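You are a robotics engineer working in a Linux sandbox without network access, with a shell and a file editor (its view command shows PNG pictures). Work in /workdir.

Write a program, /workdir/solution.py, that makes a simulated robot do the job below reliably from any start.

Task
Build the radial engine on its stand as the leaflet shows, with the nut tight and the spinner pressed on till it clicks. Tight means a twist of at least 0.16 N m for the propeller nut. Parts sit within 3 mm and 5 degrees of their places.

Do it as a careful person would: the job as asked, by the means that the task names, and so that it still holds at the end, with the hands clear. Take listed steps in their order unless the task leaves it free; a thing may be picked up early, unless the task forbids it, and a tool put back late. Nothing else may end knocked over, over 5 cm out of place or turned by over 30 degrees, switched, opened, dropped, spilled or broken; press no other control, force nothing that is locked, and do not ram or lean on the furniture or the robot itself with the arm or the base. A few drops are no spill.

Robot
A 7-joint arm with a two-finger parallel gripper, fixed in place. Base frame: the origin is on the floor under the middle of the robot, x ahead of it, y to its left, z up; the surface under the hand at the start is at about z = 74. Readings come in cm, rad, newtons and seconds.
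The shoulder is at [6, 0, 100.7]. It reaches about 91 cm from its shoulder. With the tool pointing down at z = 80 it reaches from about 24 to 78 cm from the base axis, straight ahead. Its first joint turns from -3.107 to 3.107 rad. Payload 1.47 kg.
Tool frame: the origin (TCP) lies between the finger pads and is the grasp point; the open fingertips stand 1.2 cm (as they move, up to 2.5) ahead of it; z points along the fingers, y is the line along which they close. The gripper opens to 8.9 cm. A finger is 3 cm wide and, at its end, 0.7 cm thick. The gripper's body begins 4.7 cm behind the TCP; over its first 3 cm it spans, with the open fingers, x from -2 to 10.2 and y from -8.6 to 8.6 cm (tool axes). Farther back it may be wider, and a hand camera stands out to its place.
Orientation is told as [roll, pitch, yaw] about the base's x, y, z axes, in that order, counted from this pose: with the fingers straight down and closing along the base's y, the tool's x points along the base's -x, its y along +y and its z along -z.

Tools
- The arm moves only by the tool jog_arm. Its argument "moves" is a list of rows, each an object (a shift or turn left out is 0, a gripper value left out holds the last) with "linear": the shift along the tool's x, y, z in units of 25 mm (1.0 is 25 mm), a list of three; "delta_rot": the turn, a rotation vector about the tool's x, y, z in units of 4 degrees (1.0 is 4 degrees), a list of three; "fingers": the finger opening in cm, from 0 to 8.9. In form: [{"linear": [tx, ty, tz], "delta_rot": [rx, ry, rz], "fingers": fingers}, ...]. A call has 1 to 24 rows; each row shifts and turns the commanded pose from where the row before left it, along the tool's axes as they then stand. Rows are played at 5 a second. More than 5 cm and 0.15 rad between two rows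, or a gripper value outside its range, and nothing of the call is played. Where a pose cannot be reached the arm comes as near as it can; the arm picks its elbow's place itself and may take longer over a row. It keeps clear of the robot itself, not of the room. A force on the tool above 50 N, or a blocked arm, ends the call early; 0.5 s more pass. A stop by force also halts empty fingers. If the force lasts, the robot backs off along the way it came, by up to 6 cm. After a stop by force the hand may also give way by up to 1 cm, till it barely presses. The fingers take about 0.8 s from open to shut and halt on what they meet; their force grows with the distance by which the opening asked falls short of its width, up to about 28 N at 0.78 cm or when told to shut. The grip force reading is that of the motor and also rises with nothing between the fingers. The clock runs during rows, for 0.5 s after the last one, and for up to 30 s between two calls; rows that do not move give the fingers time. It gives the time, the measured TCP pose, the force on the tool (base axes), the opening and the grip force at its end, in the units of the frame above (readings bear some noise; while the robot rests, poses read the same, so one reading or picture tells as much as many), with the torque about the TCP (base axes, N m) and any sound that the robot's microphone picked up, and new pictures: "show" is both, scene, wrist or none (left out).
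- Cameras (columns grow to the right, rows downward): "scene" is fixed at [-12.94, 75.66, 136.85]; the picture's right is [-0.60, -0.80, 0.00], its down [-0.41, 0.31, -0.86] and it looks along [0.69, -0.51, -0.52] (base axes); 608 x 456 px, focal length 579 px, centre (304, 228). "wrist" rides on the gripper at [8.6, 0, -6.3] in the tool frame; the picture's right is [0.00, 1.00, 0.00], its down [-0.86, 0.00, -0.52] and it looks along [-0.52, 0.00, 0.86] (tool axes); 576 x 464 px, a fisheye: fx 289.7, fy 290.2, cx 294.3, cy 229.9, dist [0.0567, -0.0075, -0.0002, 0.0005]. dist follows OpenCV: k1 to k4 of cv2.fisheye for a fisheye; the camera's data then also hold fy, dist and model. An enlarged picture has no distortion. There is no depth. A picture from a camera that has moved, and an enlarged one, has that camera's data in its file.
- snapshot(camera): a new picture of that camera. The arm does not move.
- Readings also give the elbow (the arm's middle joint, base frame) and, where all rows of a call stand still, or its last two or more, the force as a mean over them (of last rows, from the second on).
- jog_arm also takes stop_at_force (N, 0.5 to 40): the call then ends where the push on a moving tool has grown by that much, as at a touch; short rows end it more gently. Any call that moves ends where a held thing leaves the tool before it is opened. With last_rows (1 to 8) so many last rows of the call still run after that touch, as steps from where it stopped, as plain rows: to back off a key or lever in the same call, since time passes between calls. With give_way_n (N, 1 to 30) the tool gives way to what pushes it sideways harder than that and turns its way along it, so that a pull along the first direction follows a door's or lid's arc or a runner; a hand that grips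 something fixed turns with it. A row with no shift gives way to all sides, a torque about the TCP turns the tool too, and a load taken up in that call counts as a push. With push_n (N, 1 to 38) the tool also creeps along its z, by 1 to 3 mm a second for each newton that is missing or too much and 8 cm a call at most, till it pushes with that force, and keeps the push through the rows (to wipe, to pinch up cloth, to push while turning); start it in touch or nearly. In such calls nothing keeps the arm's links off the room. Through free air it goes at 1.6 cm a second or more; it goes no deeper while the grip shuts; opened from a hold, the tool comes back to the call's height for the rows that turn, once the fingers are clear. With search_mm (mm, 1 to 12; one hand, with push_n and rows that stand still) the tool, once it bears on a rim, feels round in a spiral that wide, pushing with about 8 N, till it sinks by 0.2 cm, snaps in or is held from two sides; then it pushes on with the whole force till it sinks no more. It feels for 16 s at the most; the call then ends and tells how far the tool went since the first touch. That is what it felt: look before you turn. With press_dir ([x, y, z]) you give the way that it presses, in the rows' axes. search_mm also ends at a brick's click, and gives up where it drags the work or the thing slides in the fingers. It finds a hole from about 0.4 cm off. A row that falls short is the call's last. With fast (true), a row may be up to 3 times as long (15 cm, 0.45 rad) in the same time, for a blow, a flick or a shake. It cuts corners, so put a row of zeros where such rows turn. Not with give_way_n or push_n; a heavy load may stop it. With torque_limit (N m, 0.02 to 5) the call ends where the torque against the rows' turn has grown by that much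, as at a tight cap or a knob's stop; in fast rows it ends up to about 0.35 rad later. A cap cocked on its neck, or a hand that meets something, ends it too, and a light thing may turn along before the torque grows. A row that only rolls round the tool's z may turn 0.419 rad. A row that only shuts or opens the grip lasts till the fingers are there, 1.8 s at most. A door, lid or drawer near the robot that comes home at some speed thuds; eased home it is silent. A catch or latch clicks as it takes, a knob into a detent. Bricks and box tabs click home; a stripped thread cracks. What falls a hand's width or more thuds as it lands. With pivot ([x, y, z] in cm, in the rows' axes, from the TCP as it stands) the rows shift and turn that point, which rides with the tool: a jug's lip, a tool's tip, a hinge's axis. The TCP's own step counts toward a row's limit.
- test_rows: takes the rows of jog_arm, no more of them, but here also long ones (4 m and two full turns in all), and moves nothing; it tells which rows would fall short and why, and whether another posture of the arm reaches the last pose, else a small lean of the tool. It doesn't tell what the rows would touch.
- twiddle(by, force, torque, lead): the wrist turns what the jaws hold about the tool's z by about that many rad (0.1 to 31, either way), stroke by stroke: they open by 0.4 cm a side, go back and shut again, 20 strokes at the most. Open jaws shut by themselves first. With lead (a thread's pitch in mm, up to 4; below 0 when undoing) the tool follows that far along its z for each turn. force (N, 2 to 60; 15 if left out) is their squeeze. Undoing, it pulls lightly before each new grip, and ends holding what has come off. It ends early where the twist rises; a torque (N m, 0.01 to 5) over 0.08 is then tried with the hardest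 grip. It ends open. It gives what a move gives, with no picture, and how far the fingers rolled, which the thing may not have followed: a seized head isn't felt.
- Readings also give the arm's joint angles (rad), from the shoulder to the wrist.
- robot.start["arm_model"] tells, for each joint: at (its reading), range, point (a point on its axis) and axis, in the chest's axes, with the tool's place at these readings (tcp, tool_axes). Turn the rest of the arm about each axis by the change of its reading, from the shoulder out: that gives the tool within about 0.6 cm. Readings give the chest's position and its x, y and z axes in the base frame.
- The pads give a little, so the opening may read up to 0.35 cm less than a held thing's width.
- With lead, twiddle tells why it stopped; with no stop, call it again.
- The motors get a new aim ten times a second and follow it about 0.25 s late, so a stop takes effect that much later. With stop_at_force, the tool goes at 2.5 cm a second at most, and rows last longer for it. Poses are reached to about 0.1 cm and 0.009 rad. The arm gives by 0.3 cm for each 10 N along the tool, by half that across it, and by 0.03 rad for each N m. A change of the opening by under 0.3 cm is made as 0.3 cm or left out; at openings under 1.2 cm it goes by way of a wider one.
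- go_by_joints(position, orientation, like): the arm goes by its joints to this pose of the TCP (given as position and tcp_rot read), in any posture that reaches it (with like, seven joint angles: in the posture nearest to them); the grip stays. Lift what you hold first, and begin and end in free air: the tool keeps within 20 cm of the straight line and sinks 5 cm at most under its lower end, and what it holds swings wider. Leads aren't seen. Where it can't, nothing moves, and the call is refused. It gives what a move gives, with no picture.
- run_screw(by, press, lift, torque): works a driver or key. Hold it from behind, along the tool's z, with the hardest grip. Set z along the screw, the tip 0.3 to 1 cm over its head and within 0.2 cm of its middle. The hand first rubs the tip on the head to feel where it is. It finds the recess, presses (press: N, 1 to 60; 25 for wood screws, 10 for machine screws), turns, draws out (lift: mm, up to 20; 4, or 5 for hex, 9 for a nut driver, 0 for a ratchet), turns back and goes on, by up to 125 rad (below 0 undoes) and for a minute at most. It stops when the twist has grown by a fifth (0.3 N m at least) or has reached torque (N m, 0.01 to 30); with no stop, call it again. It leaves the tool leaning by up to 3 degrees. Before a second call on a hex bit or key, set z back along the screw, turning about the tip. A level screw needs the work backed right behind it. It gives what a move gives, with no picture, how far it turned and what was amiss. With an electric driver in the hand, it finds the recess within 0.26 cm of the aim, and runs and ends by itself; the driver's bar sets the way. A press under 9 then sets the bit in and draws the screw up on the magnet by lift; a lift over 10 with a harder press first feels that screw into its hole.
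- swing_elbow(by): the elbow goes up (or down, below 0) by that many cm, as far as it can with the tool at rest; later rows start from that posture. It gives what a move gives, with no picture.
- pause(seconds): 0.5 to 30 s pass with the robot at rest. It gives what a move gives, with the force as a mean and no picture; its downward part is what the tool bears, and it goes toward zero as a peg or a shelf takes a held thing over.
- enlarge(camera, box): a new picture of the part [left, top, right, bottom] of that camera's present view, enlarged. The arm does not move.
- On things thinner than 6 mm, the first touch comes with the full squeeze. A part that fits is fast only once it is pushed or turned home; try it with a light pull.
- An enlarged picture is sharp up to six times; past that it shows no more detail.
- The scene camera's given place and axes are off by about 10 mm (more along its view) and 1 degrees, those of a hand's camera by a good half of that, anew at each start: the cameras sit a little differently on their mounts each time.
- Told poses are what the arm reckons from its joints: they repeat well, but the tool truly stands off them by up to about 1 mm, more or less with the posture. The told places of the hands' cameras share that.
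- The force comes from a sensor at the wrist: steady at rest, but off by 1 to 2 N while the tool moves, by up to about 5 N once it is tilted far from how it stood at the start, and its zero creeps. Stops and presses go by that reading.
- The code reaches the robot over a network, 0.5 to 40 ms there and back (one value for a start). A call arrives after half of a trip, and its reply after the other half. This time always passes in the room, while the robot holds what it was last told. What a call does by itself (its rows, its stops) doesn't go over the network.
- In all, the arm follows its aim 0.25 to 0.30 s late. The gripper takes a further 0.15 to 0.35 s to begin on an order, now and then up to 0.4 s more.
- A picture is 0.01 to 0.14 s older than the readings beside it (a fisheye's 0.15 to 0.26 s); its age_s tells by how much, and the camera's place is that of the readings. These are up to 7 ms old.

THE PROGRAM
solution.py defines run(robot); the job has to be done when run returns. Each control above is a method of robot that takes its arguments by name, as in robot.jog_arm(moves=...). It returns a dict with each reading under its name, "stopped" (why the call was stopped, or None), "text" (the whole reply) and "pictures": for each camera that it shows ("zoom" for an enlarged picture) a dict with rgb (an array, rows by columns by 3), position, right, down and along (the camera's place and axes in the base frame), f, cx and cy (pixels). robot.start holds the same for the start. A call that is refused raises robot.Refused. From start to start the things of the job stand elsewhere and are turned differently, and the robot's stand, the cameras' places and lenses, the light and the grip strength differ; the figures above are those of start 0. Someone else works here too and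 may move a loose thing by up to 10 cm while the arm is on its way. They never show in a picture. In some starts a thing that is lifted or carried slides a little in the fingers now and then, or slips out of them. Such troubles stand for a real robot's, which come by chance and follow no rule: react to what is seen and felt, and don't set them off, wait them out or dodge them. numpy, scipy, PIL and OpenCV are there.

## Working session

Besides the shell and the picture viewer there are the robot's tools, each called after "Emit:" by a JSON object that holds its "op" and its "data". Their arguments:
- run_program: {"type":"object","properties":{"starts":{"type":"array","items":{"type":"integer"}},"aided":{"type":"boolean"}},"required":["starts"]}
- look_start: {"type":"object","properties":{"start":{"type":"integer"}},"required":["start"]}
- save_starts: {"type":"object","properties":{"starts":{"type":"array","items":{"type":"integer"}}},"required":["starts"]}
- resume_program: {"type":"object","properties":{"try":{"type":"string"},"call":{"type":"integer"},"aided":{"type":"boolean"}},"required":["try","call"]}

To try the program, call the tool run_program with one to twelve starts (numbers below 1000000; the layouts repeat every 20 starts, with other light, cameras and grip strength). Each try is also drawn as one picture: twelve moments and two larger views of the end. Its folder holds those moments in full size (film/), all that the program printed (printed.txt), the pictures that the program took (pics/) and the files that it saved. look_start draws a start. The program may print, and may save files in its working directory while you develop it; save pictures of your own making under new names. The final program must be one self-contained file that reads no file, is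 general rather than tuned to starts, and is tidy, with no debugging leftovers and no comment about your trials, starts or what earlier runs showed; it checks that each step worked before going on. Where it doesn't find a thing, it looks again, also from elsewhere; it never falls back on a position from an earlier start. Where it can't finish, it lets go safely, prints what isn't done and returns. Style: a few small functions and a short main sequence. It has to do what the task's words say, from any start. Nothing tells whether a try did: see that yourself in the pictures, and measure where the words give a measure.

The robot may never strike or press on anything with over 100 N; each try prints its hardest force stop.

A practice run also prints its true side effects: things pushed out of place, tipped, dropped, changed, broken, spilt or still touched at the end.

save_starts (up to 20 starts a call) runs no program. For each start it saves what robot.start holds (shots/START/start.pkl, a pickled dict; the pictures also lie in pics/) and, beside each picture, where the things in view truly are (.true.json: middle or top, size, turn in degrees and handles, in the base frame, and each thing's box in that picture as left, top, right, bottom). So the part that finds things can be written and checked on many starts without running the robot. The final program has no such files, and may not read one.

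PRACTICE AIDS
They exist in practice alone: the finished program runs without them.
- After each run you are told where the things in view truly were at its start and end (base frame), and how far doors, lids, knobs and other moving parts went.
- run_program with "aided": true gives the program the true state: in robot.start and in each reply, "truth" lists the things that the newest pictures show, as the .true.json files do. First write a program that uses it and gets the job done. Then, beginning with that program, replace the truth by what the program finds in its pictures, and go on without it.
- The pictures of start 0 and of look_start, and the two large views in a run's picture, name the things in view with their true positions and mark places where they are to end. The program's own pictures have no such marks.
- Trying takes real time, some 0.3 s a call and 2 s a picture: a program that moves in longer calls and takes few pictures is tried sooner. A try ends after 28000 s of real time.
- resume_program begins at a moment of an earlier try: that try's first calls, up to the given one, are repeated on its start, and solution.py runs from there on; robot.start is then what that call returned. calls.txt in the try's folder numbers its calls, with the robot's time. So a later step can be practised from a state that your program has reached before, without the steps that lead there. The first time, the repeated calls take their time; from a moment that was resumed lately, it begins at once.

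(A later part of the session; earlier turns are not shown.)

View /workdir/v/a.png

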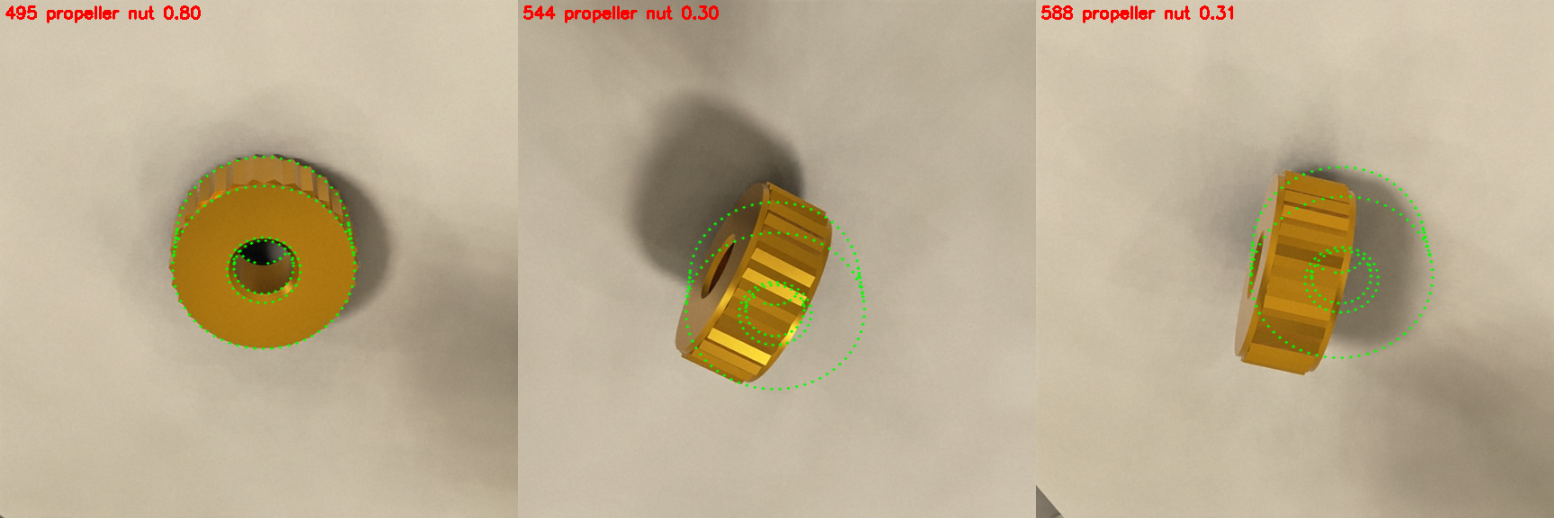

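```bash
cd /workdir && grep -B7 -A3 "set_down TROUBLE" runs/051_start85/log.txt | cut -c1-230; echo; grep -B6 -A1 "cannot get at" runs/051_start86/log.txt | cut -c1-230; grep -A22 "cannot get at" runs/051_start86/log.txt | tail -1 | cut -c1-100; grep -E "fit propeller nut|take .*nut|set_down" runs/051_start86/log.txt | tail -8 | cut -c1-200; echo; awk -F'[][ ]' '$2>545' runs/051_start88/log.txt | grep -vE "fit stand|calibrate|TRUTH" | cut -c1-210 | head -36
```

```text
[194 t337] install (1.3s) =====cylinder
[194 t337] CHECKPOINT cylinder
[198 t344]   fit cylinder q=0.73 d=[-0.19 -0.19 -0.  ] r(deg)=[-0.   -0.    7.77] err [ 0.1  -0.09 -0.  ] yaw 0.2 truetilt 0
[203 t352] take (0.0s) cylinder post [ 0.53 84.04 76.75  0.21  0.    0.85] w 6.44 q [ 0.58  1.29 -0.14  0.94 -0.62  0.11  0.87] F [0.5, -0.1, 0.9]
[203 t352] plan_lift (0.0s) aside 0.0 3
[209 t365]   TEXT jog_arm out of reach, approached as far as the arm can: row 2 (row 2: the arm is stretched; short by 1.3 cm and 0.0 rad)
[210 t366]   TEXT jog_arm out of reach, approached as far as the arm can: row 1 (row 1: the arm is stretched; short by 1.0 cm and 0.0 rad)
[210 t366] set_down TROUBLE the arm fell short post [ 0.68 63.52 81.32  1.9  -0.    0.85] w 8.03 q [ 1.06  1.42 -0.6   0.42 -0.15  1.78  2.04] F [0.3, -0.5, 0.6]
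[211 t366]   TEXT swing_elbow out of reach, approached as far as the arm can: row 1
[213 t368]   TEXT jog_arm out of reach, approached as far as the arm can: row 1 (row 1: the arm is stretched; short by 0.5 cm and 0.0 rad)
[214 t369]   TEXT jog_arm out of reach, approached as far as the arm can: row 1 (row 1: the arm is stretched; short by 0.7 cm and 0.0 rad)

[492 t887] install (1.3s) =====pressure washer
[492 t887] CHECKPOINT propeller nut
[497 t898]   fit propeller nut q=0.79 d=[ 0.08  0.06 -0.  ] r(deg)=[-0. -0.  0.] err [-0.12  0.03  0.05] yaw 0.0 truetilt 0
[501 t904]   fit propeller nut q=0.81 d=[ 0.02 -0.03 -0.  ] r(deg)=[-0.  0.  0.] err [-0.11  0.    0.05] yaw 0.0 truetilt 0
[505 t910]   fit propeller nut q=0.80 d=[-0.03  0.03 -0.  ] r(deg)=[ 0. -0.  0.] err [-0.13  0.03  0.05] yaw 0.0 truetilt 0
[509 t915]   fit propeller nut q=0.81 d=[ 0.02 -0.02 -0.  ] r(deg)=[-0.  0.  0.] err [-0.11  0.01  0.05] yaw 0.0 truetilt 0
[509 t915] install TROUBLE the hand cannot get at the propeller nut post [-0.02 67.1  84.75  1.55 -0.   -0.01] w 4.33 q [ 0.07  0.83 -0.16  1.17  0.13  1.15  1.49] F [0.6, -0.2, -0.7]
[510 t915]   TEXT swing_elbow out of reach, approached as far as the arm can: row 1
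[548 t986] find_parts (1.0s) spinner[ 48.7 -20.3] propeller n[73.2 -1.6]
[497 t898]   fit propeller nut q=0.79 d=[ 0.08  0.06 -0.  ] r(deg)=[-0. -0.  0.] err [-0.12  0.03  0.05] yaw 0.0 truetilt 0
[501 t904]   fit propeller nut q=0.81 d=[ 0.02 -0.03 -0.  ] r(deg)=[-0.  0.  0.] err [-0.11  0.    0.05] yaw 0.0 truetilt 0
[505 t910]   fit propeller nut q=0.80 d=[-0.03  0.03 -0.  ] r(deg)=[ 0. -0.  0.] err [-0.13  0.03  0.05] yaw 0.0 truetilt 0
[509 t915]   fit propeller nut q=0.81 d=[ 0.02 -0.02 -0.  ] r(deg)=[-0.  0.  0.] err [-0.11  0.01  0.05] yaw 0.0 truetilt 0
[553 t1028]   fit propeller nut q=0.80 d=[-0.13  0.05 -0.  ] r(deg)=[ 0. -0.  0.] err [-0.14  0.02  0.05] yaw 0.0 truetilt 0
[558 t1036] take (0.0s) propeller nut post [-0.02 67.13 76.72  2.6  -0.   -0.  ] w 2.74 q [ 0.35  1.04 -0.61  1.2   0.6   1.08  2.32] F [1.0, 0.1, -0.6]
[562 t1043]   fit propeller nut q=0.90 d=[-0.16  0.03  0.05] r(deg)=[ 0.23  0.54 -0.  ] err [-0.03  0.09 -0.09] yaw 0.0 truetilt 0
[582 t1225]   fit propeller nut q=0.75 d=[-0.01 -0.01  0.02] r(deg)=[-0.16 -0.69  0.  ] err [-0.04  0.08 -0.07] yaw 0.0 truetilt 0

[546 t999]   fit pressure washer q=0.03 d=[-0.4   0.36 -0.  ] r(deg)=[-0. -0.  0.] err [28.64 -1.41 73.3 ] yaw 0.0 truetilt 90
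[546 t999] install TROUBLE no pressure washer where it was expected post [-1.48 57.09 84.81  1.4  -0.    0.  ] w 3.81 q [-1.18  0.49 -0.34  1.77  0.2   0.92  1.27] F [-0.1, 0.2, -0.1]
[547 t999]   TEXT swing_elbow out of reach, approached as far as the arm can: row 1
[550 t1006] clear_hand (0.0s) post [-1.48 57.1  92.81  1.4   0.    0.01] w 4.6 q [-1.15  0.39 -0.38  1.67  0.15  1.11  1.3 ] F [0.1, -0.2, 0.0]
[552 t1009] withdraw (0.0s) post [ -1.48  54.05 107.98   1.57   0.    -0.  ] w 4.6 q [-1.42  0.22 -0.06  1.45  0.01  1.47  1.56] F [0.3, 0.0, 0.0]
[586 t1069] find_parts (1.0s) spinner[ 25.  -48.1] pressure wa[ 53.2 -29. ] propeller n[ 28.1 -37.9]
[586 t1069] take_stock (65.8s) 
[586 t1069] CHECKPOINT pressure washer
[591 t1108]   fit pressure washer q=0.13 d=[-2.59  2.28  0.  ] r(deg)=[-0.  0. -0.] err [68.23 28.37 73.3 ] yaw 0.0 truetilt 90
[591 t1108] install TROUBLE no pressure washer where it was expected post [-0.57 56.77 84.77  0.73 -0.   -0.2 ] w 4.99 q [-0.77  0.57  0.19  1.59  0.03  1.14  0.69] F [0.0, 0.4, 0.0]
[592 t1108]   TEXT swing_elbow out of reach, approached as far as the arm can: row 1
[595 t1115] clear_hand (0.0s) post [-0.59 57.97 92.59  0.71 -0.   -0.2 ] w 5.81 q [-0.77  0.55  0.18  1.4   0.04  1.36  0.69] F [-0.2, 0.4, -0.4]
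[596 t1118] withdraw (0.0s) post [ -0.59  54.03 107.98   1.57  -0.    -0.  ] w 5.81 q [-0.64  0.23  0.05  1.44 -0.01  1.48  1.58] F [0.1, 0.5, -0.2]
[630 t1178] find_parts (0.9s) spinner[ 25.  -48.1] pressure wa[ 58.8 -54.9] propeller n[ 28.1 -37.9]
[630 t1178] take_stock (62.4s) 
[630 t1178] CHECKPOINT pressure washer
[634 t1215]   fit pressure washer q=0.24 d=[-0.44  2.12  0.  ] r(deg)=[-0.  0. -0.] err [75.98  2.35 73.3 ] yaw 0.0 truetilt 90
[634 t1215] install TROUBLE no pressure washer where it was expected post [-0.89 73.05 82.29 -1.15 -0.    0.85] w 8.21 q [-1.23  1.02  0.24  1.13  0.78  0.98 -1.83] F [0.7, 0.6, 0.1]
[635 t1215]   TEXT swing_elbow out of reach, approached as far as the arm can: row 1
[638 t1221] clear_hand (0.0s) post [-0.97 70.76 87.61 -1.23 -0.    0.85] w 8.89 q [-1.33  0.89  0.22  1.19  0.77  1.1  -1.84] F [0.9, 0.6, 0.0]
[639 t1224] withdraw (0.0s) post [ -0.97  53.98 108.01  -1.57  -0.     0.  ] w 8.89 q [-1.    0.22  0.04  1.45 -0.01  1.47 -1.57] F [1.0, 0.3, -0.4]
[673 t1281] find_parts (0.9s) spinner[ 25.  -48.1] pressure wa[ 48.8 -26.1] propeller n[ 27.9 -37.7]
[673 t1281] take_stock (67.6s) 
[673 t1281] CHECKPOINT pressure washer
[676 t1318]   TEXT jog_arm out of reach, approached as far as the arm can: row 11 (row 11: the arm is stretched; short by 0.4 cm and 0.052 rad)
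[677 t1321]   TEXT jog_arm out of reach, approached as far as the arm can: row 1 (row 1: the arm is stretched; short by 0.7 cm and 0.122 rad)
[677 t1322] install TROUBLE the arm fell short post [-0.68 53.09 82.34 -1.61  0.    0.94] w 3.85 q [-1.13  1.48  0.59  0.48 -2.86 -1.56  1.2 ] F [0.4, 0.6, -0.1]
[678 t1322]   TEXT swing_elbow out of reach, approached as far as the arm can: row 1
[680 t1325]   TEXT jog_arm out of reach, approached as far as the arm can: row 3 (row 3: joint 6 at its end (1 is at the shoulder); short by 0.8 cm and 0.017 rad)
[681 t1326]   TEXT jog_arm out of reach, approached as far as the arm can: row 1 (row 1: joint 6 at its end (1 is at the shoulder); short by 0.5 cm and 0.017 rad)
[682 t1327]   TEXT jog_arm out of reach, approached as far as the arm can: row 5 (row 5: joint 6 at its end (1 is at the shoulder); short by 0.4 cm and 0.017 rad)
[682 t1328] clear_hand (0.0s) post [-0.74 52.9  84.9  -1.65 -0.02  0.93] w 4.6 q [-1.16  1.42  0.41  0.47 -2.69 -1.62  1.15] F [0.4, 1.0, -0.2]
[683 t1328]   TEXT jog_arm out of reach, approached as far as the arm can: row 20 (row 20: joint 6, 7 at its end (1 is at the shoulder); short by 0.3 cm and 0.035 rad)
[684 t1333]   TEXT jog_arm out of reach, approached as far as the arm can: row 1 (row 1: joint 6, 7 at its end (1 is at the shoulder); short by 0.8 cm and 0.122 rad)
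[685 t1334]   TEXT jog_arm out of reach, approached as far as the arm can: row 1 (row 1: joint 6, 7 at its end (1 is at the shoulder); short by 0.9 cm and 0.122 rad)
[685 t1335] withdraw TROUBLE the arm fell short post [ -0.74  53.37 100.82   0.58  -0.     0.29] w 4.64 q [-0.06  1.21 -1.85  1.25 -1.82 -1.65  3.06] F [0.8, 1.1, -0.3]
```

```bash
cd /workdir && ls && wc -l src/*.py && cat src/a_base.py src/b_shapes.py
```

```text
dev
lay.py
lay2.py
mont.py
pics
runs
shots
solution.py
src
src_043
start0
v
   82 src/a_base.py
  232 src/b_shapes.py
  317 src/c_vision.py
  122 src/d_arm.py
  225 src/e_plan.py
  411 src/f_job.py
 1389 total
"""Builds the radial engine on its stand, in the leaflet's order.

Lengths are in cm, angles in rad, poses are 4 x 4 matrices in the base frame.
Things are found by their colour in a map of the table and measured by fitting
the edges of their models to enlarged pictures of the wrist camera. Each part is
measured before it is taken, in the hand, and once more in its place.
"""
import re
from contextlib import suppress
from dataclasses import dataclass, field
from itertools import combinations, product

import cv2
import numpy as np
from scipy.optimize import least_squares
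from scipy.spatial import Delaunay, cKDTree
from scipy.spatial.transform import Rotation

PI = np.pi
TABLE = 74.0
SHOULDER = np.array([6.0, 0.0, 100.7])
inv, norm = np.linalg.inv, np.linalg.norm


class Trouble(Exception):
    """A step did not work."""


# ---------------------------------------------------------------- poses

def frame(place=(0, 0, 0), turn=(0, 0, 0)):
    """A pose from a place and a rotation vector."""
    pose = np.eye(4)
    pose[:3, :3] = Rotation.from_rotvec(turn).as_matrix()
    pose[:3, 3] = place
    return pose


def shift(x=0.0, y=0.0, z=0.0):
    return frame((x, y, z))


def turn(x=0.0, y=0.0, z=0.0):
    return frame(turn=(x, y, z))


def apply(pose, points):
    return np.asarray(points, float) @ pose[:3, :3].T + pose[:3, 3]


def unit(v):
    return v / np.maximum(norm(v, axis=-1, keepdims=True), 1e-9)


def wrap(angle, period=2 * PI):
    return (angle + period / 2) % period - period / 2


def heading(v):
    return np.arctan2(v[1], v[0])


def turn_between(a, b):
    """The rotation vector from pose a to pose b, in a's axes."""
    return Rotation.from_matrix(a[:3, :3].T @ b[:3, :3]).as_rotvec()


def tilt_between(a, b):
    return np.arccos(np.clip(a[:3, 2] @ b[:3, 2], -1, 1))


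def distance(a, b):
    return norm(a[:3, 3] - b[:3, 3])


def between(a, b, step, angle):
    """Poses on the straight way from a to b, without a."""
    way, rotation = b[:3, 3] - a[:3, 3], turn_between(a, b)
    count = int(max(norm(way) / step, norm(rotation) / angle)) + 1
    return [frame(way * s) @ a @ frame(turn=rotation * s) for s in np.arange(1, count + 1) / count]


# ---------------------------------------------------------------- models

@dataclass
class Block:
    """A box from corner low to corner high, in the axes of pose."""
    low: tuple
    high: tuple
    colour: tuple = (1, 1, 1)
    pose: np.ndarray = field(default_factory=frame)

    def at(self, pose):
        return Block(self.low, self.high, self.colour, pose @ self.pose)

    def grown(self, margin):
        return Block(np.subtract(self.low, margin), np.add(self.high, margin), self.colour, self.pose)

    def corners(self):
        return apply(self.pose, list(product(*zip(self.low, self.high))))

    def points(self, step):
        axes = [np.linspace(a, b, int((b - a) / step) + 2) for a, b in zip(self.low, self.high)]
        return apply(self.pose, np.stack(np.meshgrid(*axes), -1).reshape(-1, 3))

    def gap(self, points):
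        local = apply(inv(self.pose), points)
        return norm(local - np.clip(local, self.low, self.high), axis=1).min()

    def hides(self, points, eye):
        """For each point, whether the block stands between it and eye."""
        local, eye = apply(inv(self.pose), points), apply(inv(self.pose), eye)
        ends = [(np.add(corner, inset) - local) / (eye - local + 1e-9)
                for corner, inset in ((self.low, 0.02), (self.high, -0.02))]
        return np.maximum(np.minimum(*ends).max(-1), 0) < np.minimum(np.maximum(*ends).min(-1), 1)


class Turned:
    """A body of revolution about z, from its outline (radius, height), counter-clockwise."""
    GRID = 0.01

    def __init__(self, outline, colour):
        self.outline, self.colour = np.array(outline, float), colour
        cells = np.round(self.outline / self.GRID).astype(np.int32) + [0, 3]
        section = np.zeros(cells.max(0)[::-1] + 5, np.uint8)
        self.section = cv2.erode(cv2.fillPoly(section, [cells], 1), np.ones((5, 5), np.uint8)) > 0
        self.sides = np.roll(self.outline, -1, 0) - self.outline
        self.normals = unit(self.sides[:, ::-1] * [1, -1])

    def at(self, pose):
        return Turned(self.outline + [0, pose[2, 3]], self.colour)

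    @staticmethod
    def circle(radius, z, step):
        angle = np.linspace(0, 2 * PI, int(2 * PI * radius / step) + 8, endpoint=False)
        return np.c_[radius * np.cos(angle), radius * np.sin(angle), np.full(len(angle), z)]

    def points(self, step):
        return np.vstack([self.circle(*(corner + side * s), step)
                          for corner, side in zip(self.outline, self.sides)
                          for s in np.arange(0, 1, step / norm(side))])

    def edges(self, eye, step):
        """Creases and silhouettes seen from eye, as (points, directions)."""
        for (r, z), side, normal, before in zip(self.outline, self.sides, self.normals,
                                                np.roll(self.normals, 1, 0)):
            if r == 0:
                continue
            ring = self.circle(r, z, step * max(1, r / 3))
            sight = np.c_[ring[:, :2] @ eye[:2] / r - r, eye[2] - ring[:, 2]]
            ring = ring[((sight @ normal) * (sight @ before) < 0) | (normal @ before < 0.87)]
            yield ring, np.cross([0, 0, 1], ring) / r
            if abs(side[1]) > 0.35:
                cosine = (r + side[0] / side[1] * (eye[2] - z)) / max(norm(eye[:2]), 1e-6)
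                for sign in (1, -1) if abs(cosine) < 1 else ():
                    ends = [(r, 0, z), (r + side[0], 0, z + side[1])]
                    yield line(*apply(turn(z=heading(eye) + sign * np.arccos(cosine)), ends), step)

    def hides(self, points, eye):
        depth = np.r_[0.06, np.arange(0.12, 2 * self.outline.max(), 0.12)]
        ray = (points[:, None] + unit(eye - points)[:, None] * depth[:, None]) / self.GRID
        rows = np.clip(ray[..., 2] + 3.5, 0, self.section.shape[0] - 1).astype(int)
        columns = np.clip(np.hypot(ray[..., 0], ray[..., 1]) + 0.5, 0, self.section.shape[1] - 1).astype(int)
        return self.section[rows, columns].any(1)


def line(a, b, step):
    """Points along a straight edge, and their directions."""
    way = np.subtract(b, a)
    count = max(1, int(norm(way) / step))
    return a + way * ((np.arange(count) + 0.5) / count)[:, None], np.tile(unit(way), (count, 1))


def chain(*points):
    return list(zip(points, points[1:]))


def mirrored(lines):
    return np.vstack([lines, np.multiply(lines, [1, -1, 1])])


class Shape:
    """Solids, and the straight edges that show on them. z = 0 is the underside."""

    def __init__(self, solids, lines=(), step=0.15):
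        self.solids, self.ends, self.step = solids, np.reshape(lines, (-1, 2, 3)), step
        self.lines = [line(a, b, step) for a, b in lines]
        skins = [solid.points(0.12) for solid in solids]
        self.skin = np.vstack(skins)
        self.colours = np.vstack([np.tile(s.colour, (len(p), 1)) for s, p in zip(solids, skins)])
        self.cloud = self.skin[np.unique(np.round(self.skin / 0.5), axis=0, return_index=True)[1]]
        self.box = Block(self.skin.min(0), self.skin.max(0))
        self.middle = (self.box.low + self.box.high) / 2
        self.pale = self.colours.mean() > 0.75

    def edges(self, pose, eye, screens=()):
        """Points and directions, in the shape's axes, of the edges that eye sees."""
        local = apply(inv(pose), eye)
        found = self.lines + [e for s in self.solids if isinstance(s, Turned) for e in s.edges(local, self.step)]
        points, directions = (np.vstack(part) for part in zip(*found))
        for solid in self.solids:
            seen = ~solid.hides(points, local)
            points, directions = points[seen], directions[seen]
        for screen in screens:
            seen = ~screen.hides(apply(pose, points), eye)
            points, directions = points[seen], directions[seen]
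        return points, directions


# Colours are relative to the table top.
BLACK, GREY, STEEL, SILVER = (0.22, 0.22, 0.23), (0.52, 0.54, 0.58), (0.62, 0.63, 0.67), (0.85, 0.85, 0.85)
RED, ORANGE, BRASS, YELLOW = (0.8, 0.23, 0.22), (1.08, 0.54, 0.22), (0.75, 0.52, 0.1), (1.0, 0.85, 0.3)
COPPER, WOOD, BLUE = (0.68, 0.4, 0.27), (0.8, 0.5, 0.27), (0.32, 0.46, 0.7)

SLOT_ANGLE, SLOT_RADIUS = 2 * PI / 7, 5.77
FLOOR, POST_TOP, SHAFT_TOP = 3.6, 6.0, 14.3


def bored(outline, colour):
    """The solids of a part that slides on the shaft; its bore looks dark from above."""
    top = outline[-1][1]
    return [Turned([(0.44, 0), *outline, (0.54, top), (0.44, top - 0.1)], colour),
            Block((-0.35, -0.35, 0), (0.35, 0.35, 0.01), BLACK)]


def stand_shape():
    """The foot, the shaft, and the seven-sided crankcase with a slot in each side."""
    outer, inner, slot, slope = 3.3, 2.92, 0.63, np.tan(PI / 7)
    rim, outer_corner, inner_corner = POST_TOP - 0.1, outer * slope, inner * slope
    solids = [Turned([(0, 0), (6.4, 0), (6.4, 1.6), (4.9, 1.6), (4.9, 1.8), (4.7, 2.0), (0, 2.0)], STEEL),
              Turned([(0, FLOOR), (0.4, FLOOR), (0.4, SHAFT_TOP - 0.2), (0.3, SHAFT_TOP), (0, SHAFT_TOP)], STEEL)]
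    blocks = [Block((0, -outer_corner, 3.3), (outer, outer_corner, FLOOR), GREY),
              Block((inner, slot, 3.3), (outer, outer_corner, rim), GREY),
              Block((inner, -outer_corner, 3.3), (outer, -slot, rim), GREY)]
    side = mirrored(
        chain((outer, 0, 3.3), (outer, outer_corner, 3.3))
        + chain((outer, 0, FLOOR), (outer, slot, FLOOR), (outer, slot, rim), (outer, outer_corner, rim))
        + chain((inner, inner_corner, FLOOR), (inner, slot, FLOOR), (inner, slot, rim), (inner, inner_corner, rim))
        + chain((3.22, 3.22 * slope, POST_TOP), (3.22, 0.72, POST_TOP), (3.0, 0.72, POST_TOP),
                (3.0, 3.0 * slope, POST_TOP)))
    turns = [turn(z=k * SLOT_ANGLE) for k in range(7)]
    return Shape(solids + [block.at(t) for t in turns for block in blocks],
                 np.vstack([apply(t, side) for t in turns]), step=0.3)


def cylinder_shape():
    """Lies along x, from the T-shaped foot to the red rocker covers."""
    solids = [Block((-3.2, -1, 0), (-2.9, 1, 2.4), BLACK), Block((-2.9, -0.6, 0), (-2.44, 0.6, 2.4), BLACK),
              Block((-2.44, -1.2, 0), (-2.14, 1.2, 2.4), BLACK), Block((-2.14, -1.1, 0.7), (0.92, 1.1, 1.7), BLACK),
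              Block((-2.14, -0.7, 0.2), (0.92, 0.7, 2.15), BLACK), Block((0.92, -1.25, 0), (2.53, 1.25, 2.4), GREY),
              Block((2.53, 0.2, 0.25), (3.2, 1.12, 2.15), RED), Block((2.53, -1.12, 0.25), (3.2, -0.2, 2.15), RED)]
    foot = [(-3.2, 0), (-3.2, 1), (-2.9, 1), (-2.9, 0.6), (-2.44, 0.6), (-2.44, 1.2), (-2.14, 1.2), (-2.14, 0)]
    head = [(0.92, 0), (0.92, 1.25), (2.53, 1.25), (2.53, 0)]
    lines = [((-2.1, 0.41 + side, 2.3), (0.9, 0.8 + side, 2.3)) for side in (0.105, -0.105)]
    for plan in (foot, head):
        lines += [edge for z in (0, 2.4) for edge in chain(*[(x, y, z) for x, y in plan])]
        lines += [((x, y, 0.2), (x, y, 2.4)) for x, y in plan if y > 0.9]
    lines += [edge for z in (0.3, 2.1)
              for edge in chain((2.6, 0.2, z), (3.15, 0.2, z), (3.15, 1.12, z), (2.6, 1.12, z))]
    lines += [((3.15, y, 0.4), (3.15, y, 2.0)) for y in (0.2, 1.12)]
    return Shape(solids, mirrored(lines))


def propeller_shape():
    """Lies along x. A blade is told by its half width and its twist along the way."""
    plan = [(1.5, 0.8, 0.2), (3.5, 1.02, 0.47), (6.3, 1.35, 0.47), (10.5, 1.13, 0.26), (12, 0.83, 0.16),
            (13.5, 0.45, 0.08)]
    blade = [Block((x0, -0.9 * min(y0, y1), 0.55), (x1, 0.9 * min(y0, y1), 0.75), YELLOW if x0 == 12 else WOOD)
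             for (x0, y0, _), (x1, y1, _) in chain(*plan)]
    lines = [edge for side in (1, -1) for edge in chain(*[(x, side * y, 0.65 + side * z) for x, y, z in plan])]
    return Shape(bored([(1.3, 0), (1.3, 1.3)], WOOD) + blade + [block.at(turn(z=PI)) for block in blade],
                 np.vstack([lines, apply(turn(z=PI), lines)]))


@dataclass(eq=False)
class Kind:
    """A kind of part."""
    name: str
    shape: Shape
    seat: float  # the height of its underside on the stand
    width: float  # between the fingers
    tips: float  # the height of the fingertips on it
    grips: list = field(default_factory=lambda: ALL_ROUND)  # where it is gripped for mounting
    period: float = 0.0  # the turn after which it looks the same; 0 for round parts
    spare: list = ()  # (grip, width) that only serve to fetch it


STAND = stand_shape()
LEAFLET, LEAFLET_LEAN = Block((-0.3, -21, 0), (0, 21, 29.7)), 0.51
LEAFLET_RULES = (20.2, 12.1, -4.05, -20.2)  # the upright lines in its lowest row of pictures
TUBE = [(5.6 + 0.6 * np.cos(a), 0.7 + 0.7 * np.sin(a)) for a in np.arange(24) * PI / 12]
DOME = [(0, 0), (1.4, 0), (1.4, 1), (1.17, 1.77), (0.72, 2.47), (0.2, 2.9), (0, 2.9)]
ALL_ROUND = [turn(z=k * PI / 12) for k in range(24)]

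EXHAUST = Kind("exhaust ring", Shape([Turned(TUBE, COPPER)]), seat=1.6, width=1.6, tips=0.15,
               grips=[yaw @ shift(y=5.45) @ turn(z=side) for yaw in ALL_ROUND for side in (0, PI)])
GEAR = Kind("cam gear", Shape(bored([(1.65, 0), (1.65, 1.15), (0.85, 1.15), (0.85, 3.4)], BRASS)),
            seat=FLOOR, width=1.7, tips=2.4)
CYLINDER = Kind("cylinder", cylinder_shape(), seat=FLOOR, width=2.5, tips=0.3, grips=[shift(x=1.3)], period=2 * PI,
                spare=[(shift(x=1.5) @ turn(z=PI), 2.5), (turn(z=PI / 2), 6.4), (turn(z=-PI / 2), 6.4)])
NOSE = Kind("nose case", Shape(bored([(3.6, 0), (3.6, 0.45), (2, 0.8), (2, 2.1), (1.25, 3)], BLUE)),
            seat=POST_TOP, width=4.0, tips=1.2)
IGNITION = Kind("ignition ring", Shape([Turned([(2.05, 0), (2.8, 0), (2.8, 1), (2.2, 1), (2.05, 0.85)], ORANGE)]),
                seat=6.8, width=5.6, tips=0.25)
DRIVE = Kind("drive washer", Shape(bored([(1.34, 0), (1.34, 1)], SILVER)), seat=9.0, width=2.7, tips=0.2)
PROPELLER = Kind("propeller", propeller_shape(), seat=10.0, width=2.6, tips=0.2, grips=[turn(), turn(z=PI)],
                 period=PI, spare=[(yaw, 2.6) for k, yaw in enumerate(ALL_ROUND) if k % 12 in (1, 2, 10, 11)])
PRESSURE = Kind("pressure washer", Shape(bored([(1.1, 0), (1.1, 0.8)], BLACK)), seat=11.3, width=2.2, tips=0.2)
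NUT = Kind("propeller nut", Shape(bored([(1.34, 0), (1.34, 1.1)], YELLOW)), seat=12.1, width=2.7, tips=0.25)
SPINNER = Kind("spinner", Shape([Turned(DOME, RED)]), seat=13.33, width=2.8, tips=0.25)
ORDER = [EXHAUST, GEAR] + [CYLINDER] * 7 + [NOSE, IGNITION, DRIVE, PROPELLER, PRESSURE, NUT, SPINNER]
PLAINEST_FIRST = [EXHAUST, PROPELLER, NOSE, IGNITION, CYLINDER, SPINNER, PRESSURE, GEAR, NUT, DRIVE]
```

```bash
cd /workdir && cat src/c_vision.py
```

```text
# ---------------------------------------------------------------- pictures

class View:
    """A picture and its camera. mount corrects the told place of the camera."""

    def __init__(self, picture, mount=np.eye(4)):
        self.picture, self.rgb = picture, picture["rgb"]
        axes = Rotation.from_matrix(np.transpose([picture[k] for k in ("right", "down", "along")]))
        self.told = frame(picture["position"], axes.as_rotvec())
        self.pose = self.told @ mount
        self.focal = np.array([picture["f"], picture.get("fy", picture["f"])])
        self.centre = np.array([picture["cx"], picture["cy"]]) - 0.5
        self.fisheye = picture.get("model") == "fisheye"
        self.log = cv2.GaussianBlur(np.log(self.rgb.astype(np.float32) + 25), (0, 0), 0.8)

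    @property
    def eye(self):
        return self.pose[:3, 3]

    def project(self, points, pose=None):
        local = apply(inv(self.pose if pose is None else pose), points)
        if not self.fisheye:
            return local[..., :2] / np.maximum(local[..., 2:], 1e-3) * self.focal + self.centre
        angle = np.arctan2(norm(local[..., :2], axis=-1, keepdims=True), local[..., 2:])
        bent = angle * np.polyval([*self.picture["dist"][::-1], 1], angle ** 2)
        return unit(local[..., :2]) * bent * self.focal + self.centre

    def rays(self, pixels):
        flat = (np.asarray(pixels, float) - self.centre) / self.focal
        if self.fisheye:
            flat = cv2.fisheye.undistortPoints(flat[None], np.eye(3), np.asarray(self.picture["dist"]))[0]
        return unit(np.c_[flat, np.ones(len(flat))]) @ self.pose[:3, :3].T

    def shows(self, pixels, border=3):
        height, width = self.rgb.shape[:2]
        return ((pixels > border) & (pixels < [width - border, height - border])).all(-1)

    def scale(self, point):
        """Pixels per cm at point."""
        return self.focal[0] / apply(inv(self.pose), point)[2]

    def outline(self, points, directions):
        """Pixels and unit normals of edge points."""
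        pixels = self.project(points)
        return pixels, unit(self.project(points + 0.01 * directions) - pixels)[:, ::-1] * [-1, 1]

    def nearest_edges(self, pixels, normals, reach):
        """How far along each normal the picture has an edge, and how clear it is (0 to 1)."""
        steps = np.arange(-int(2 * reach) - 3, int(2 * reach) + 4)
        sideways = normals[:, None, ::-1] * [1, -1] * np.array([-2, 0, 2])[:, None]
        grid = pixels[:, None, None] + normals[:, None, None] * steps[:, None, None] + sideways[:, None]
        profile = sample(self.log, grid.reshape(len(pixels), -1, 2)).reshape(len(pixels), -1, 3, 3).mean(2)
        slope = norm(profile[:, 2:] - profile[:, :-2], axis=2)
        left, middle, right, steps = slope[:, :-2], slope[:, 1:-1], slope[:, 2:], steps[2:-2]
        peak = (middle >= left) & (middle > right)
        best = (peak * middle / (middle + 0.12) * np.exp(-0.5 * (steps / reach) ** 2)).argmax(1)
        left, middle, right, peak = (a[np.arange(len(best)), best] for a in (left, middle, right, peak))
        fraction = np.clip(0.5 * (left - right) / np.minimum(left - 2 * middle + right, -1e-6), -0.5, 0.5)
        return steps[best] + fraction, peak * middle ** 2 / (middle ** 2 + 0.06 ** 2)


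def sample(image, pixels):
    pixels = pixels.astype(np.float32)
    return cv2.remap(image, pixels[..., 0], pixels[..., 1], cv2.INTER_LINEAR, borderMode=cv2.BORDER_REPLICATE)


def moved(pose, change, axes, centre):
    """pose, shifted and turned about centre (in its own axes) by six numbers in the given axes."""
    pivot = frame(apply(pose, centre))
    return pivot @ frame(axes @ change[:3], axes @ change[3:]) @ inv(pivot) @ pose


def refine(view, shape, guess, spread, axes=np.eye(3), screens=(), reach=0.2):
    """Fits a shape's edges to a picture, starting within about reach of the truth.

    spread says how far the pose may differ from the guess, along and about the axes.
    Returns the pose and the share of the edges that were found (0 to 1).
    """
    change, quality = np.zeros(6), 0.0
    scale = view.scale(apply(guess, shape.middle))
    finest = max(1.2, 0.02 * scale)

    def pose(change):
        return moved(guess, change, axes, shape.middle)

    for count, width in enumerate(np.r_[np.geomspace(max(reach * scale, finest), finest, 9), finest, finest]):
        if count % 4 == 0:
            points, directions = shape.edges(pose(change), view.eye, screens)
            inside = view.shows(view.project(apply(pose(change), points)))
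            points, directions = points[inside], directions[inside]
            if len(points) < 20:
                return guess, 0.0
        pixels, normals = view.outline(apply(pose(change), points), directions @ pose(change)[:3, :3].T)
        offsets, clear = view.nearest_edges(pixels, normals, width)
        slopes = np.array([((view.project(apply(pose(change + d), points)) - pixels) * normals).sum(1) / 1e-4
                           for d in np.eye(6) * 1e-4])
        weights = clear / (1 + (1.5 * offsets / width) ** 2) / width ** 2
        prior = 1 / np.square(np.maximum(spread, 1e-5))
        change += np.linalg.solve(slopes * weights @ slopes.T + np.diag(prior),
                                  slopes * weights @ offsets - prior * change)
        quality = np.mean(clear * np.exp(-0.5 * (offsets / max(1.2, 0.03 * scale)) ** 2))
    return pose(change), quality


def slide(view, shape, guesses, radius, plane=(0, 0, 1), screens=(), keep=4):
    """Slides the guesses by up to radius (down and across the picture); yields the best, moved within plane."""
    shrink = min(1.0, 14 / view.scale(guesses[0][:3, 3]))
    small = cv2.resize(view.log, None, fx=shrink, fy=shrink, interpolation=cv2.INTER_AREA)
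    dx, dy = (cv2.Sobel(small, cv2.CV_32F, *order) / 4 for order in ((1, 0), (0, 1)))
    strength = np.sqrt((dx ** 2 + dy ** 2).sum(2))
    span = (np.multiply(radius, (1, 1)) * shrink * view.scale(guesses[0][:3, 3])).astype(int) + 1
    maps = []
    for angle in np.arange(8) * PI / 8:
        along = norm(dx * np.cos(angle) + dy * np.sin(angle), axis=2)
        response = ((along / (strength + 1e-6)) ** 4 - 0.25) * strength / (strength + 0.12)
        maps.append(np.pad(cv2.GaussianBlur(response, (0, 0), 0.7), span[:, None]))
    windows = np.lib.stride_tricks.sliding_window_view(np.array(maps), 2 * span + 1, axis=(1, 2))
    peaks = []
    for guess in guesses:
        points, directions = shape.edges(guess, view.eye, screens)
        pixels, normals = view.outline(apply(guess, points), directions @ guess[:3, :3].T)
        inside = view.shows(pixels, 1 / shrink + 1)
        if inside.sum() < 20:
            continue
        marks = np.c_[np.round(heading(normals.T) * 8 / PI) % 8, (pixels[:, ::-1] + 0.5) * shrink]
        marks = np.unique(marks[inside].astype(int), axis=0)
        score = windows[tuple(marks.T)].sum(0) / np.sqrt(len(marks))
        peaks += [(score[tuple(cell)], guess, (cell - span)[::-1] / shrink)
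                  for cell in np.argwhere(score == cv2.dilate(score, np.ones((3, 3))))]
    for _, guess, step in sorted(peaks, key=lambda peak: -peak[0])[:keep]:
        middle = apply(guess, shape.middle)
        ray = view.rays([view.project(middle) + step])[0]
        yield frame(view.eye + ray * ((middle - view.eye) @ plane) / (ray @ plane) - middle) @ guess


def best_fit(view, shape, guesses, radius, spread, axes=np.eye(3), screens=()):
    """The best pose near any of the guesses, and its quality. Guesses slide square to the axes' z."""
    fits = [(guesses[0], 0.0)]
    for span in (radius, np.minimum(radius, 0.6)):
        starts = slide(view, shape, guesses, span, axes[:, 2], screens)
        fits += [refine(view, shape, start, spread, axes, screens, reach=0.12) for start in starts]
        fits.sort(key=lambda fit: -fit[1])
        guesses = [fits[0][0]]
    return fits[0]


def calibrate(views, stands, doubt):
    """Makes the views of the stand agree.

    Returns a correction (of about doubt cm) of the camera's mount, the stand's pose and the error in pixels.
    """
    marks = np.vstack([Turned.circle(3.3, POST_TOP, 3), Turned.circle(5.5, 1.8, 6), [[0, 0, SHAFT_TOP]] * 8])
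    seen = [view.project(apply(stand, marks)) for view, stand in zip(views, stands)]

    def stand(x):
        return frame((x[0], x[1], TABLE + x[2]), (0, 0, x[3]))

    def errors(x):
        misses = [view.project(apply(stand(x), marks), view.pose @ frame(x[4:7], x[7:])) - pixels
                  for view, pixels in zip(views, seen)]
        return np.r_[np.ravel(misses) / 3, x[2] / 0.1, x[4:7] / doubt, x[7:] * 50 / doubt]

    fit = least_squares(errors, np.r_[stands[0][:2, 3], 0, heading(stands[0][:, 0]), np.zeros(6)], loss="soft_l1")
    return frame(fit.x[4:7], fit.x[7:]), stand(fit.x), 3 * np.sqrt(np.mean(fit.fun[:-7] ** 2))


# ---------------------------------------------------------------- the map of the table

def tones(ratio):
    """Lightness and two hues from colours relative to the table top. Hues weigh more: shadows have none."""
    mix = np.array([[0.33, 0.34, 0.33], [4.0, -4.0, 0.0], [1.0, 1.0, -2.0]])
    return ((ratio - 1) @ mix.T).astype(np.float32)


def grid(pose, xs, ys):
    """Points in the xy plane of pose."""
    return apply(pose, np.stack(np.meshgrid(xs, ys, 0, indexing="ij"), -1)[:, :, 0])


def stitch(views, places, screens, treat):
    """The treated views, laid over the places; each place is taken from the steepest view of it."""
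    total, weights = 0, 1e-30
    for view in views:
        pixels = view.project(places)
        usable = view.shows(pixels) & (pixels[..., 1] < view.centre[1] + 40)
        usable &= norm(pixels - view.centre, axis=-1) < 300
        for screen in screens:
            usable[usable] = ~screen.hides(places[usable], view.eye)
        slant = norm(places[..., :2] - view.eye[:2], axis=-1) / (view.eye[2] - TABLE)
        weight = (usable * np.exp(-6 * slant ** 2))[..., None]
        total, weights = total + weight * treat(sample(view.rgb, pixels)), weights + weight
    return (total / weights).astype(np.float32)


def find_front(views):
    """The table's front edge, as a pose whose x points onto the table."""
    middle = np.mean([view.eye for view in views], 0)
    places = grid(shift(middle[0], middle[1], TABLE), *[np.arange(-60, 60, 0.4)] * 2)
    light = np.log(stitch(views, places, [], lambda image: image).mean(2) + 1)
    slopes = np.stack(np.gradient(np.where(light > 0, light, np.nan)), -1)
    steep = norm(slopes, axis=-1) > 0.04
    points, brighter, best = places[steep][:, :2], unit(slopes[steep]), (0, None)
    for yaw in heading(middle) + np.arange(-1.4, 1.4, 0.005):
        inward, along = turn(z=yaw)[:2, :2].T
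        bins = np.arange(0, middle[:2] @ inward, 0.4)
        counts = np.histogram(points[brighter @ inward > 0.9] @ inward, bins)[0]
        counts = counts[1:] + counts[:-1]
        if len(counts) and counts.max() > best[0]:
            best = counts.max(), turn(z=yaw) @ shift(bins[counts.argmax() + 1], middle[:2] @ along, TABLE)
    return best[1] if best[0] > 100 else None


class TableMap:
    """The table from above, without what the screens hide."""
    CELL = 0.2

    def __init__(self, views, front, screens=()):
        self.front = front
        self.places = grid(front @ shift(z=1), np.arange(0.6, 62, self.CELL), np.arange(-70, 70, self.CELL))
        self.tones = stitch(views, self.places, screens, self.against_table)
        self.open = norm(self.places[..., :2] - SHOULDER[:2], axis=-1) < 92

    @staticmethod
    def against_table(image):
        coarse = cv2.resize(image, None, fx=0.25, fy=0.25, interpolation=cv2.INTER_AREA)
        return tones((image + 8.0) / (cv2.resize(cv2.medianBlur(coarse, 29), image.shape[1::-1]) + 8.0))

    def likeness(self, shape, pose):
        """For each cell, how much it looks like the shape lying there in that pose (up to 1)."""
        points = apply(pose, shape.skin)
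        order = np.argsort(points[:, 2])
        cells = np.round(points[order, :2] / self.CELL).astype(int)
        half = np.abs(cells).max() + 6
        window = np.zeros((2 * half + 1, 2 * half + 1), np.float32)
        template = np.dstack([window] * 3)
        template[tuple((cells + half).T)], window[tuple((cells + half).T)] = tones(shape.colours[order]), 1
        template = cv2.GaussianBlur(template, (0, 0), 0.8)
        window = cv2.dilate(window, cv2.getStructuringElement(cv2.MORPH_ELLIPSE, (11, 11)))
        common = sum(cv2.filter2D(self.tones[..., k], -1, template[..., k], borderType=cv2.BORDER_CONSTANT)
                     for k in range(3))
        energy = cv2.filter2D((self.tones ** 2).sum(2), -1, window, borderType=cv2.BORDER_CONSTANT)
        return 2 * common / (energy + (template ** 2).sum())

    def bores(self):
        """For each cell, how much darker it is than all round it."""
        light = cv2.GaussianBlur(self.tones[..., 0], (0, 0), 0.8)
        ring = cv2.circle(np.zeros((9, 9), np.uint8), (4, 4), 4, 1)
        return 4 * (cv2.erode(light, ring) - light)

    def wipe(self, points, margin=1.0):
        """Takes a known thing off the map."""
        near = norm(self.places - points.mean(0), axis=-1) < 25
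        near[near] = cKDTree(points[:, :2]).query(self.places[near][:, :2])[0] < margin
        self.tones[near], self.open[near] = 0, False

    def find(self, shape, period=0, count=1, doubted=()):
        """The likeliest poses of a shape, which it takes off the map; doubted places come last."""
        yaws = np.arange(0, period, 0.7 / shape.box.high[0]) if period else [0.0]
        scores = np.array([self.bores() if shape.pale else self.likeness(shape, turn(z=yaw)) for yaw in yaws])
        best, found = scores.max(0), []
        trust = 0.7 ** sum(norm(self.places[..., :2] - place[:2], axis=-1) < 2 for place in doubted)
        for _ in range(count):
            cell = np.unravel_index((best * (best > 0.55) * trust * self.open).argmax(), best.shape)
            yaw = heading(self.front[:, 0]) + yaws[scores[:, *cell].argmax()]
            if best[cell] > 0.55 and self.open[cell]:
                found.append(shift(*self.places[cell][:2], TABLE) @ turn(z=yaw))
                self.wipe(apply(found[-1], shape.cloud))
        return found


def raised_points(views):
    """Points well above the table, from features that two views share."""
    sift, matcher, found = cv2.SIFT_create(), cv2.BFMatcher(), [np.zeros((0, 3))]
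    features = []
    for view in views:
        grey = cv2.cvtColor(view.rgb, cv2.COLOR_RGB2GRAY)
        grey = cv2.resize(grey, None, fx=2, fy=2, interpolation=cv2.INTER_CUBIC)
        keys, codes = sift.detectAndCompute(cv2.normalize(grey, None, 0, 255, cv2.NORM_MINMAX), None)
        if len(keys) > 10:
            features.append((view.eye, view.rays([np.divide(key.pt, 2) - 0.25 for key in keys]), codes))
    for (eye, rays, codes), (eye2, rays2, codes2) in combinations(features, 2):
        pairs = [(a.queryIdx, a.trainIdx) for a, b in matcher.knnMatch(codes, codes2, k=2)
                 if a.distance < 0.75 * b.distance]
        if not pairs:
            continue
        one, two = rays[[a for a, _ in pairs]], rays2[[b for _, b in pairs]]
        cross = np.cross(one, two)
        depth = (np.cross(eye2 - eye, two) * cross).sum(1) / np.maximum((cross ** 2).sum(1), 1e-9)
        points = eye + one * depth[:, None]
        good = (np.abs(unit(cross) @ (eye2 - eye)) < 0.5) & (norm(cross, axis=1) > 0.12) & (depth > 15)
        found.append(points[good & (points[:, 2] > TABLE + 2) & (points[:, 2] < TABLE + 32)])
    return np.vstack(found)


def find_leaflet(views):
    """The leaflet as a block that leans away from the views, or None."""
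    points = raised_points(views) - [0, 0, TABLE]
    outward = heading(np.mean([view.eye for view in views], 0))
    best, pose = [], None
    for yaw in outward + np.arange(-1.4, 1.4, 0.01):
        board = turn(z=yaw) @ turn(y=LEAFLET_LEAN)
        local = apply(inv(board), points)
        near = np.abs(local[:, :1] - local[:, 0]) < 0.5
        if near.any() and near.sum(1).max() > len(best):
            best, pose = local[near[near.sum(1).argmax()]], board
    if len(best) < 30:
        return None
    depth, side, _ = np.median(best, 0)
    pose = shift(z=TABLE) @ pose @ shift(depth, side, depth * np.tan(LEAFLET_LEAN))
    across = np.arange(-40, 40, 0.1)
    row = stitch(views, grid(pose @ turn(y=-PI / 2), np.arange(1.5, 9, 0.2), across), [], lambda image: image)
    light = np.log(row.mean(2) + 1)
    darker = np.median(np.minimum(np.roll(light, 4, 1), np.roll(light, -4, 1)) - light, axis=0).clip(0, 0.05)
    rules = (np.abs(across[:, None] - LEAFLET_RULES) < 0.15).any(1)
    return LEAFLET.at(pose @ shift(y=across[np.correlate(darker, rules, "same").argmax()]))
```

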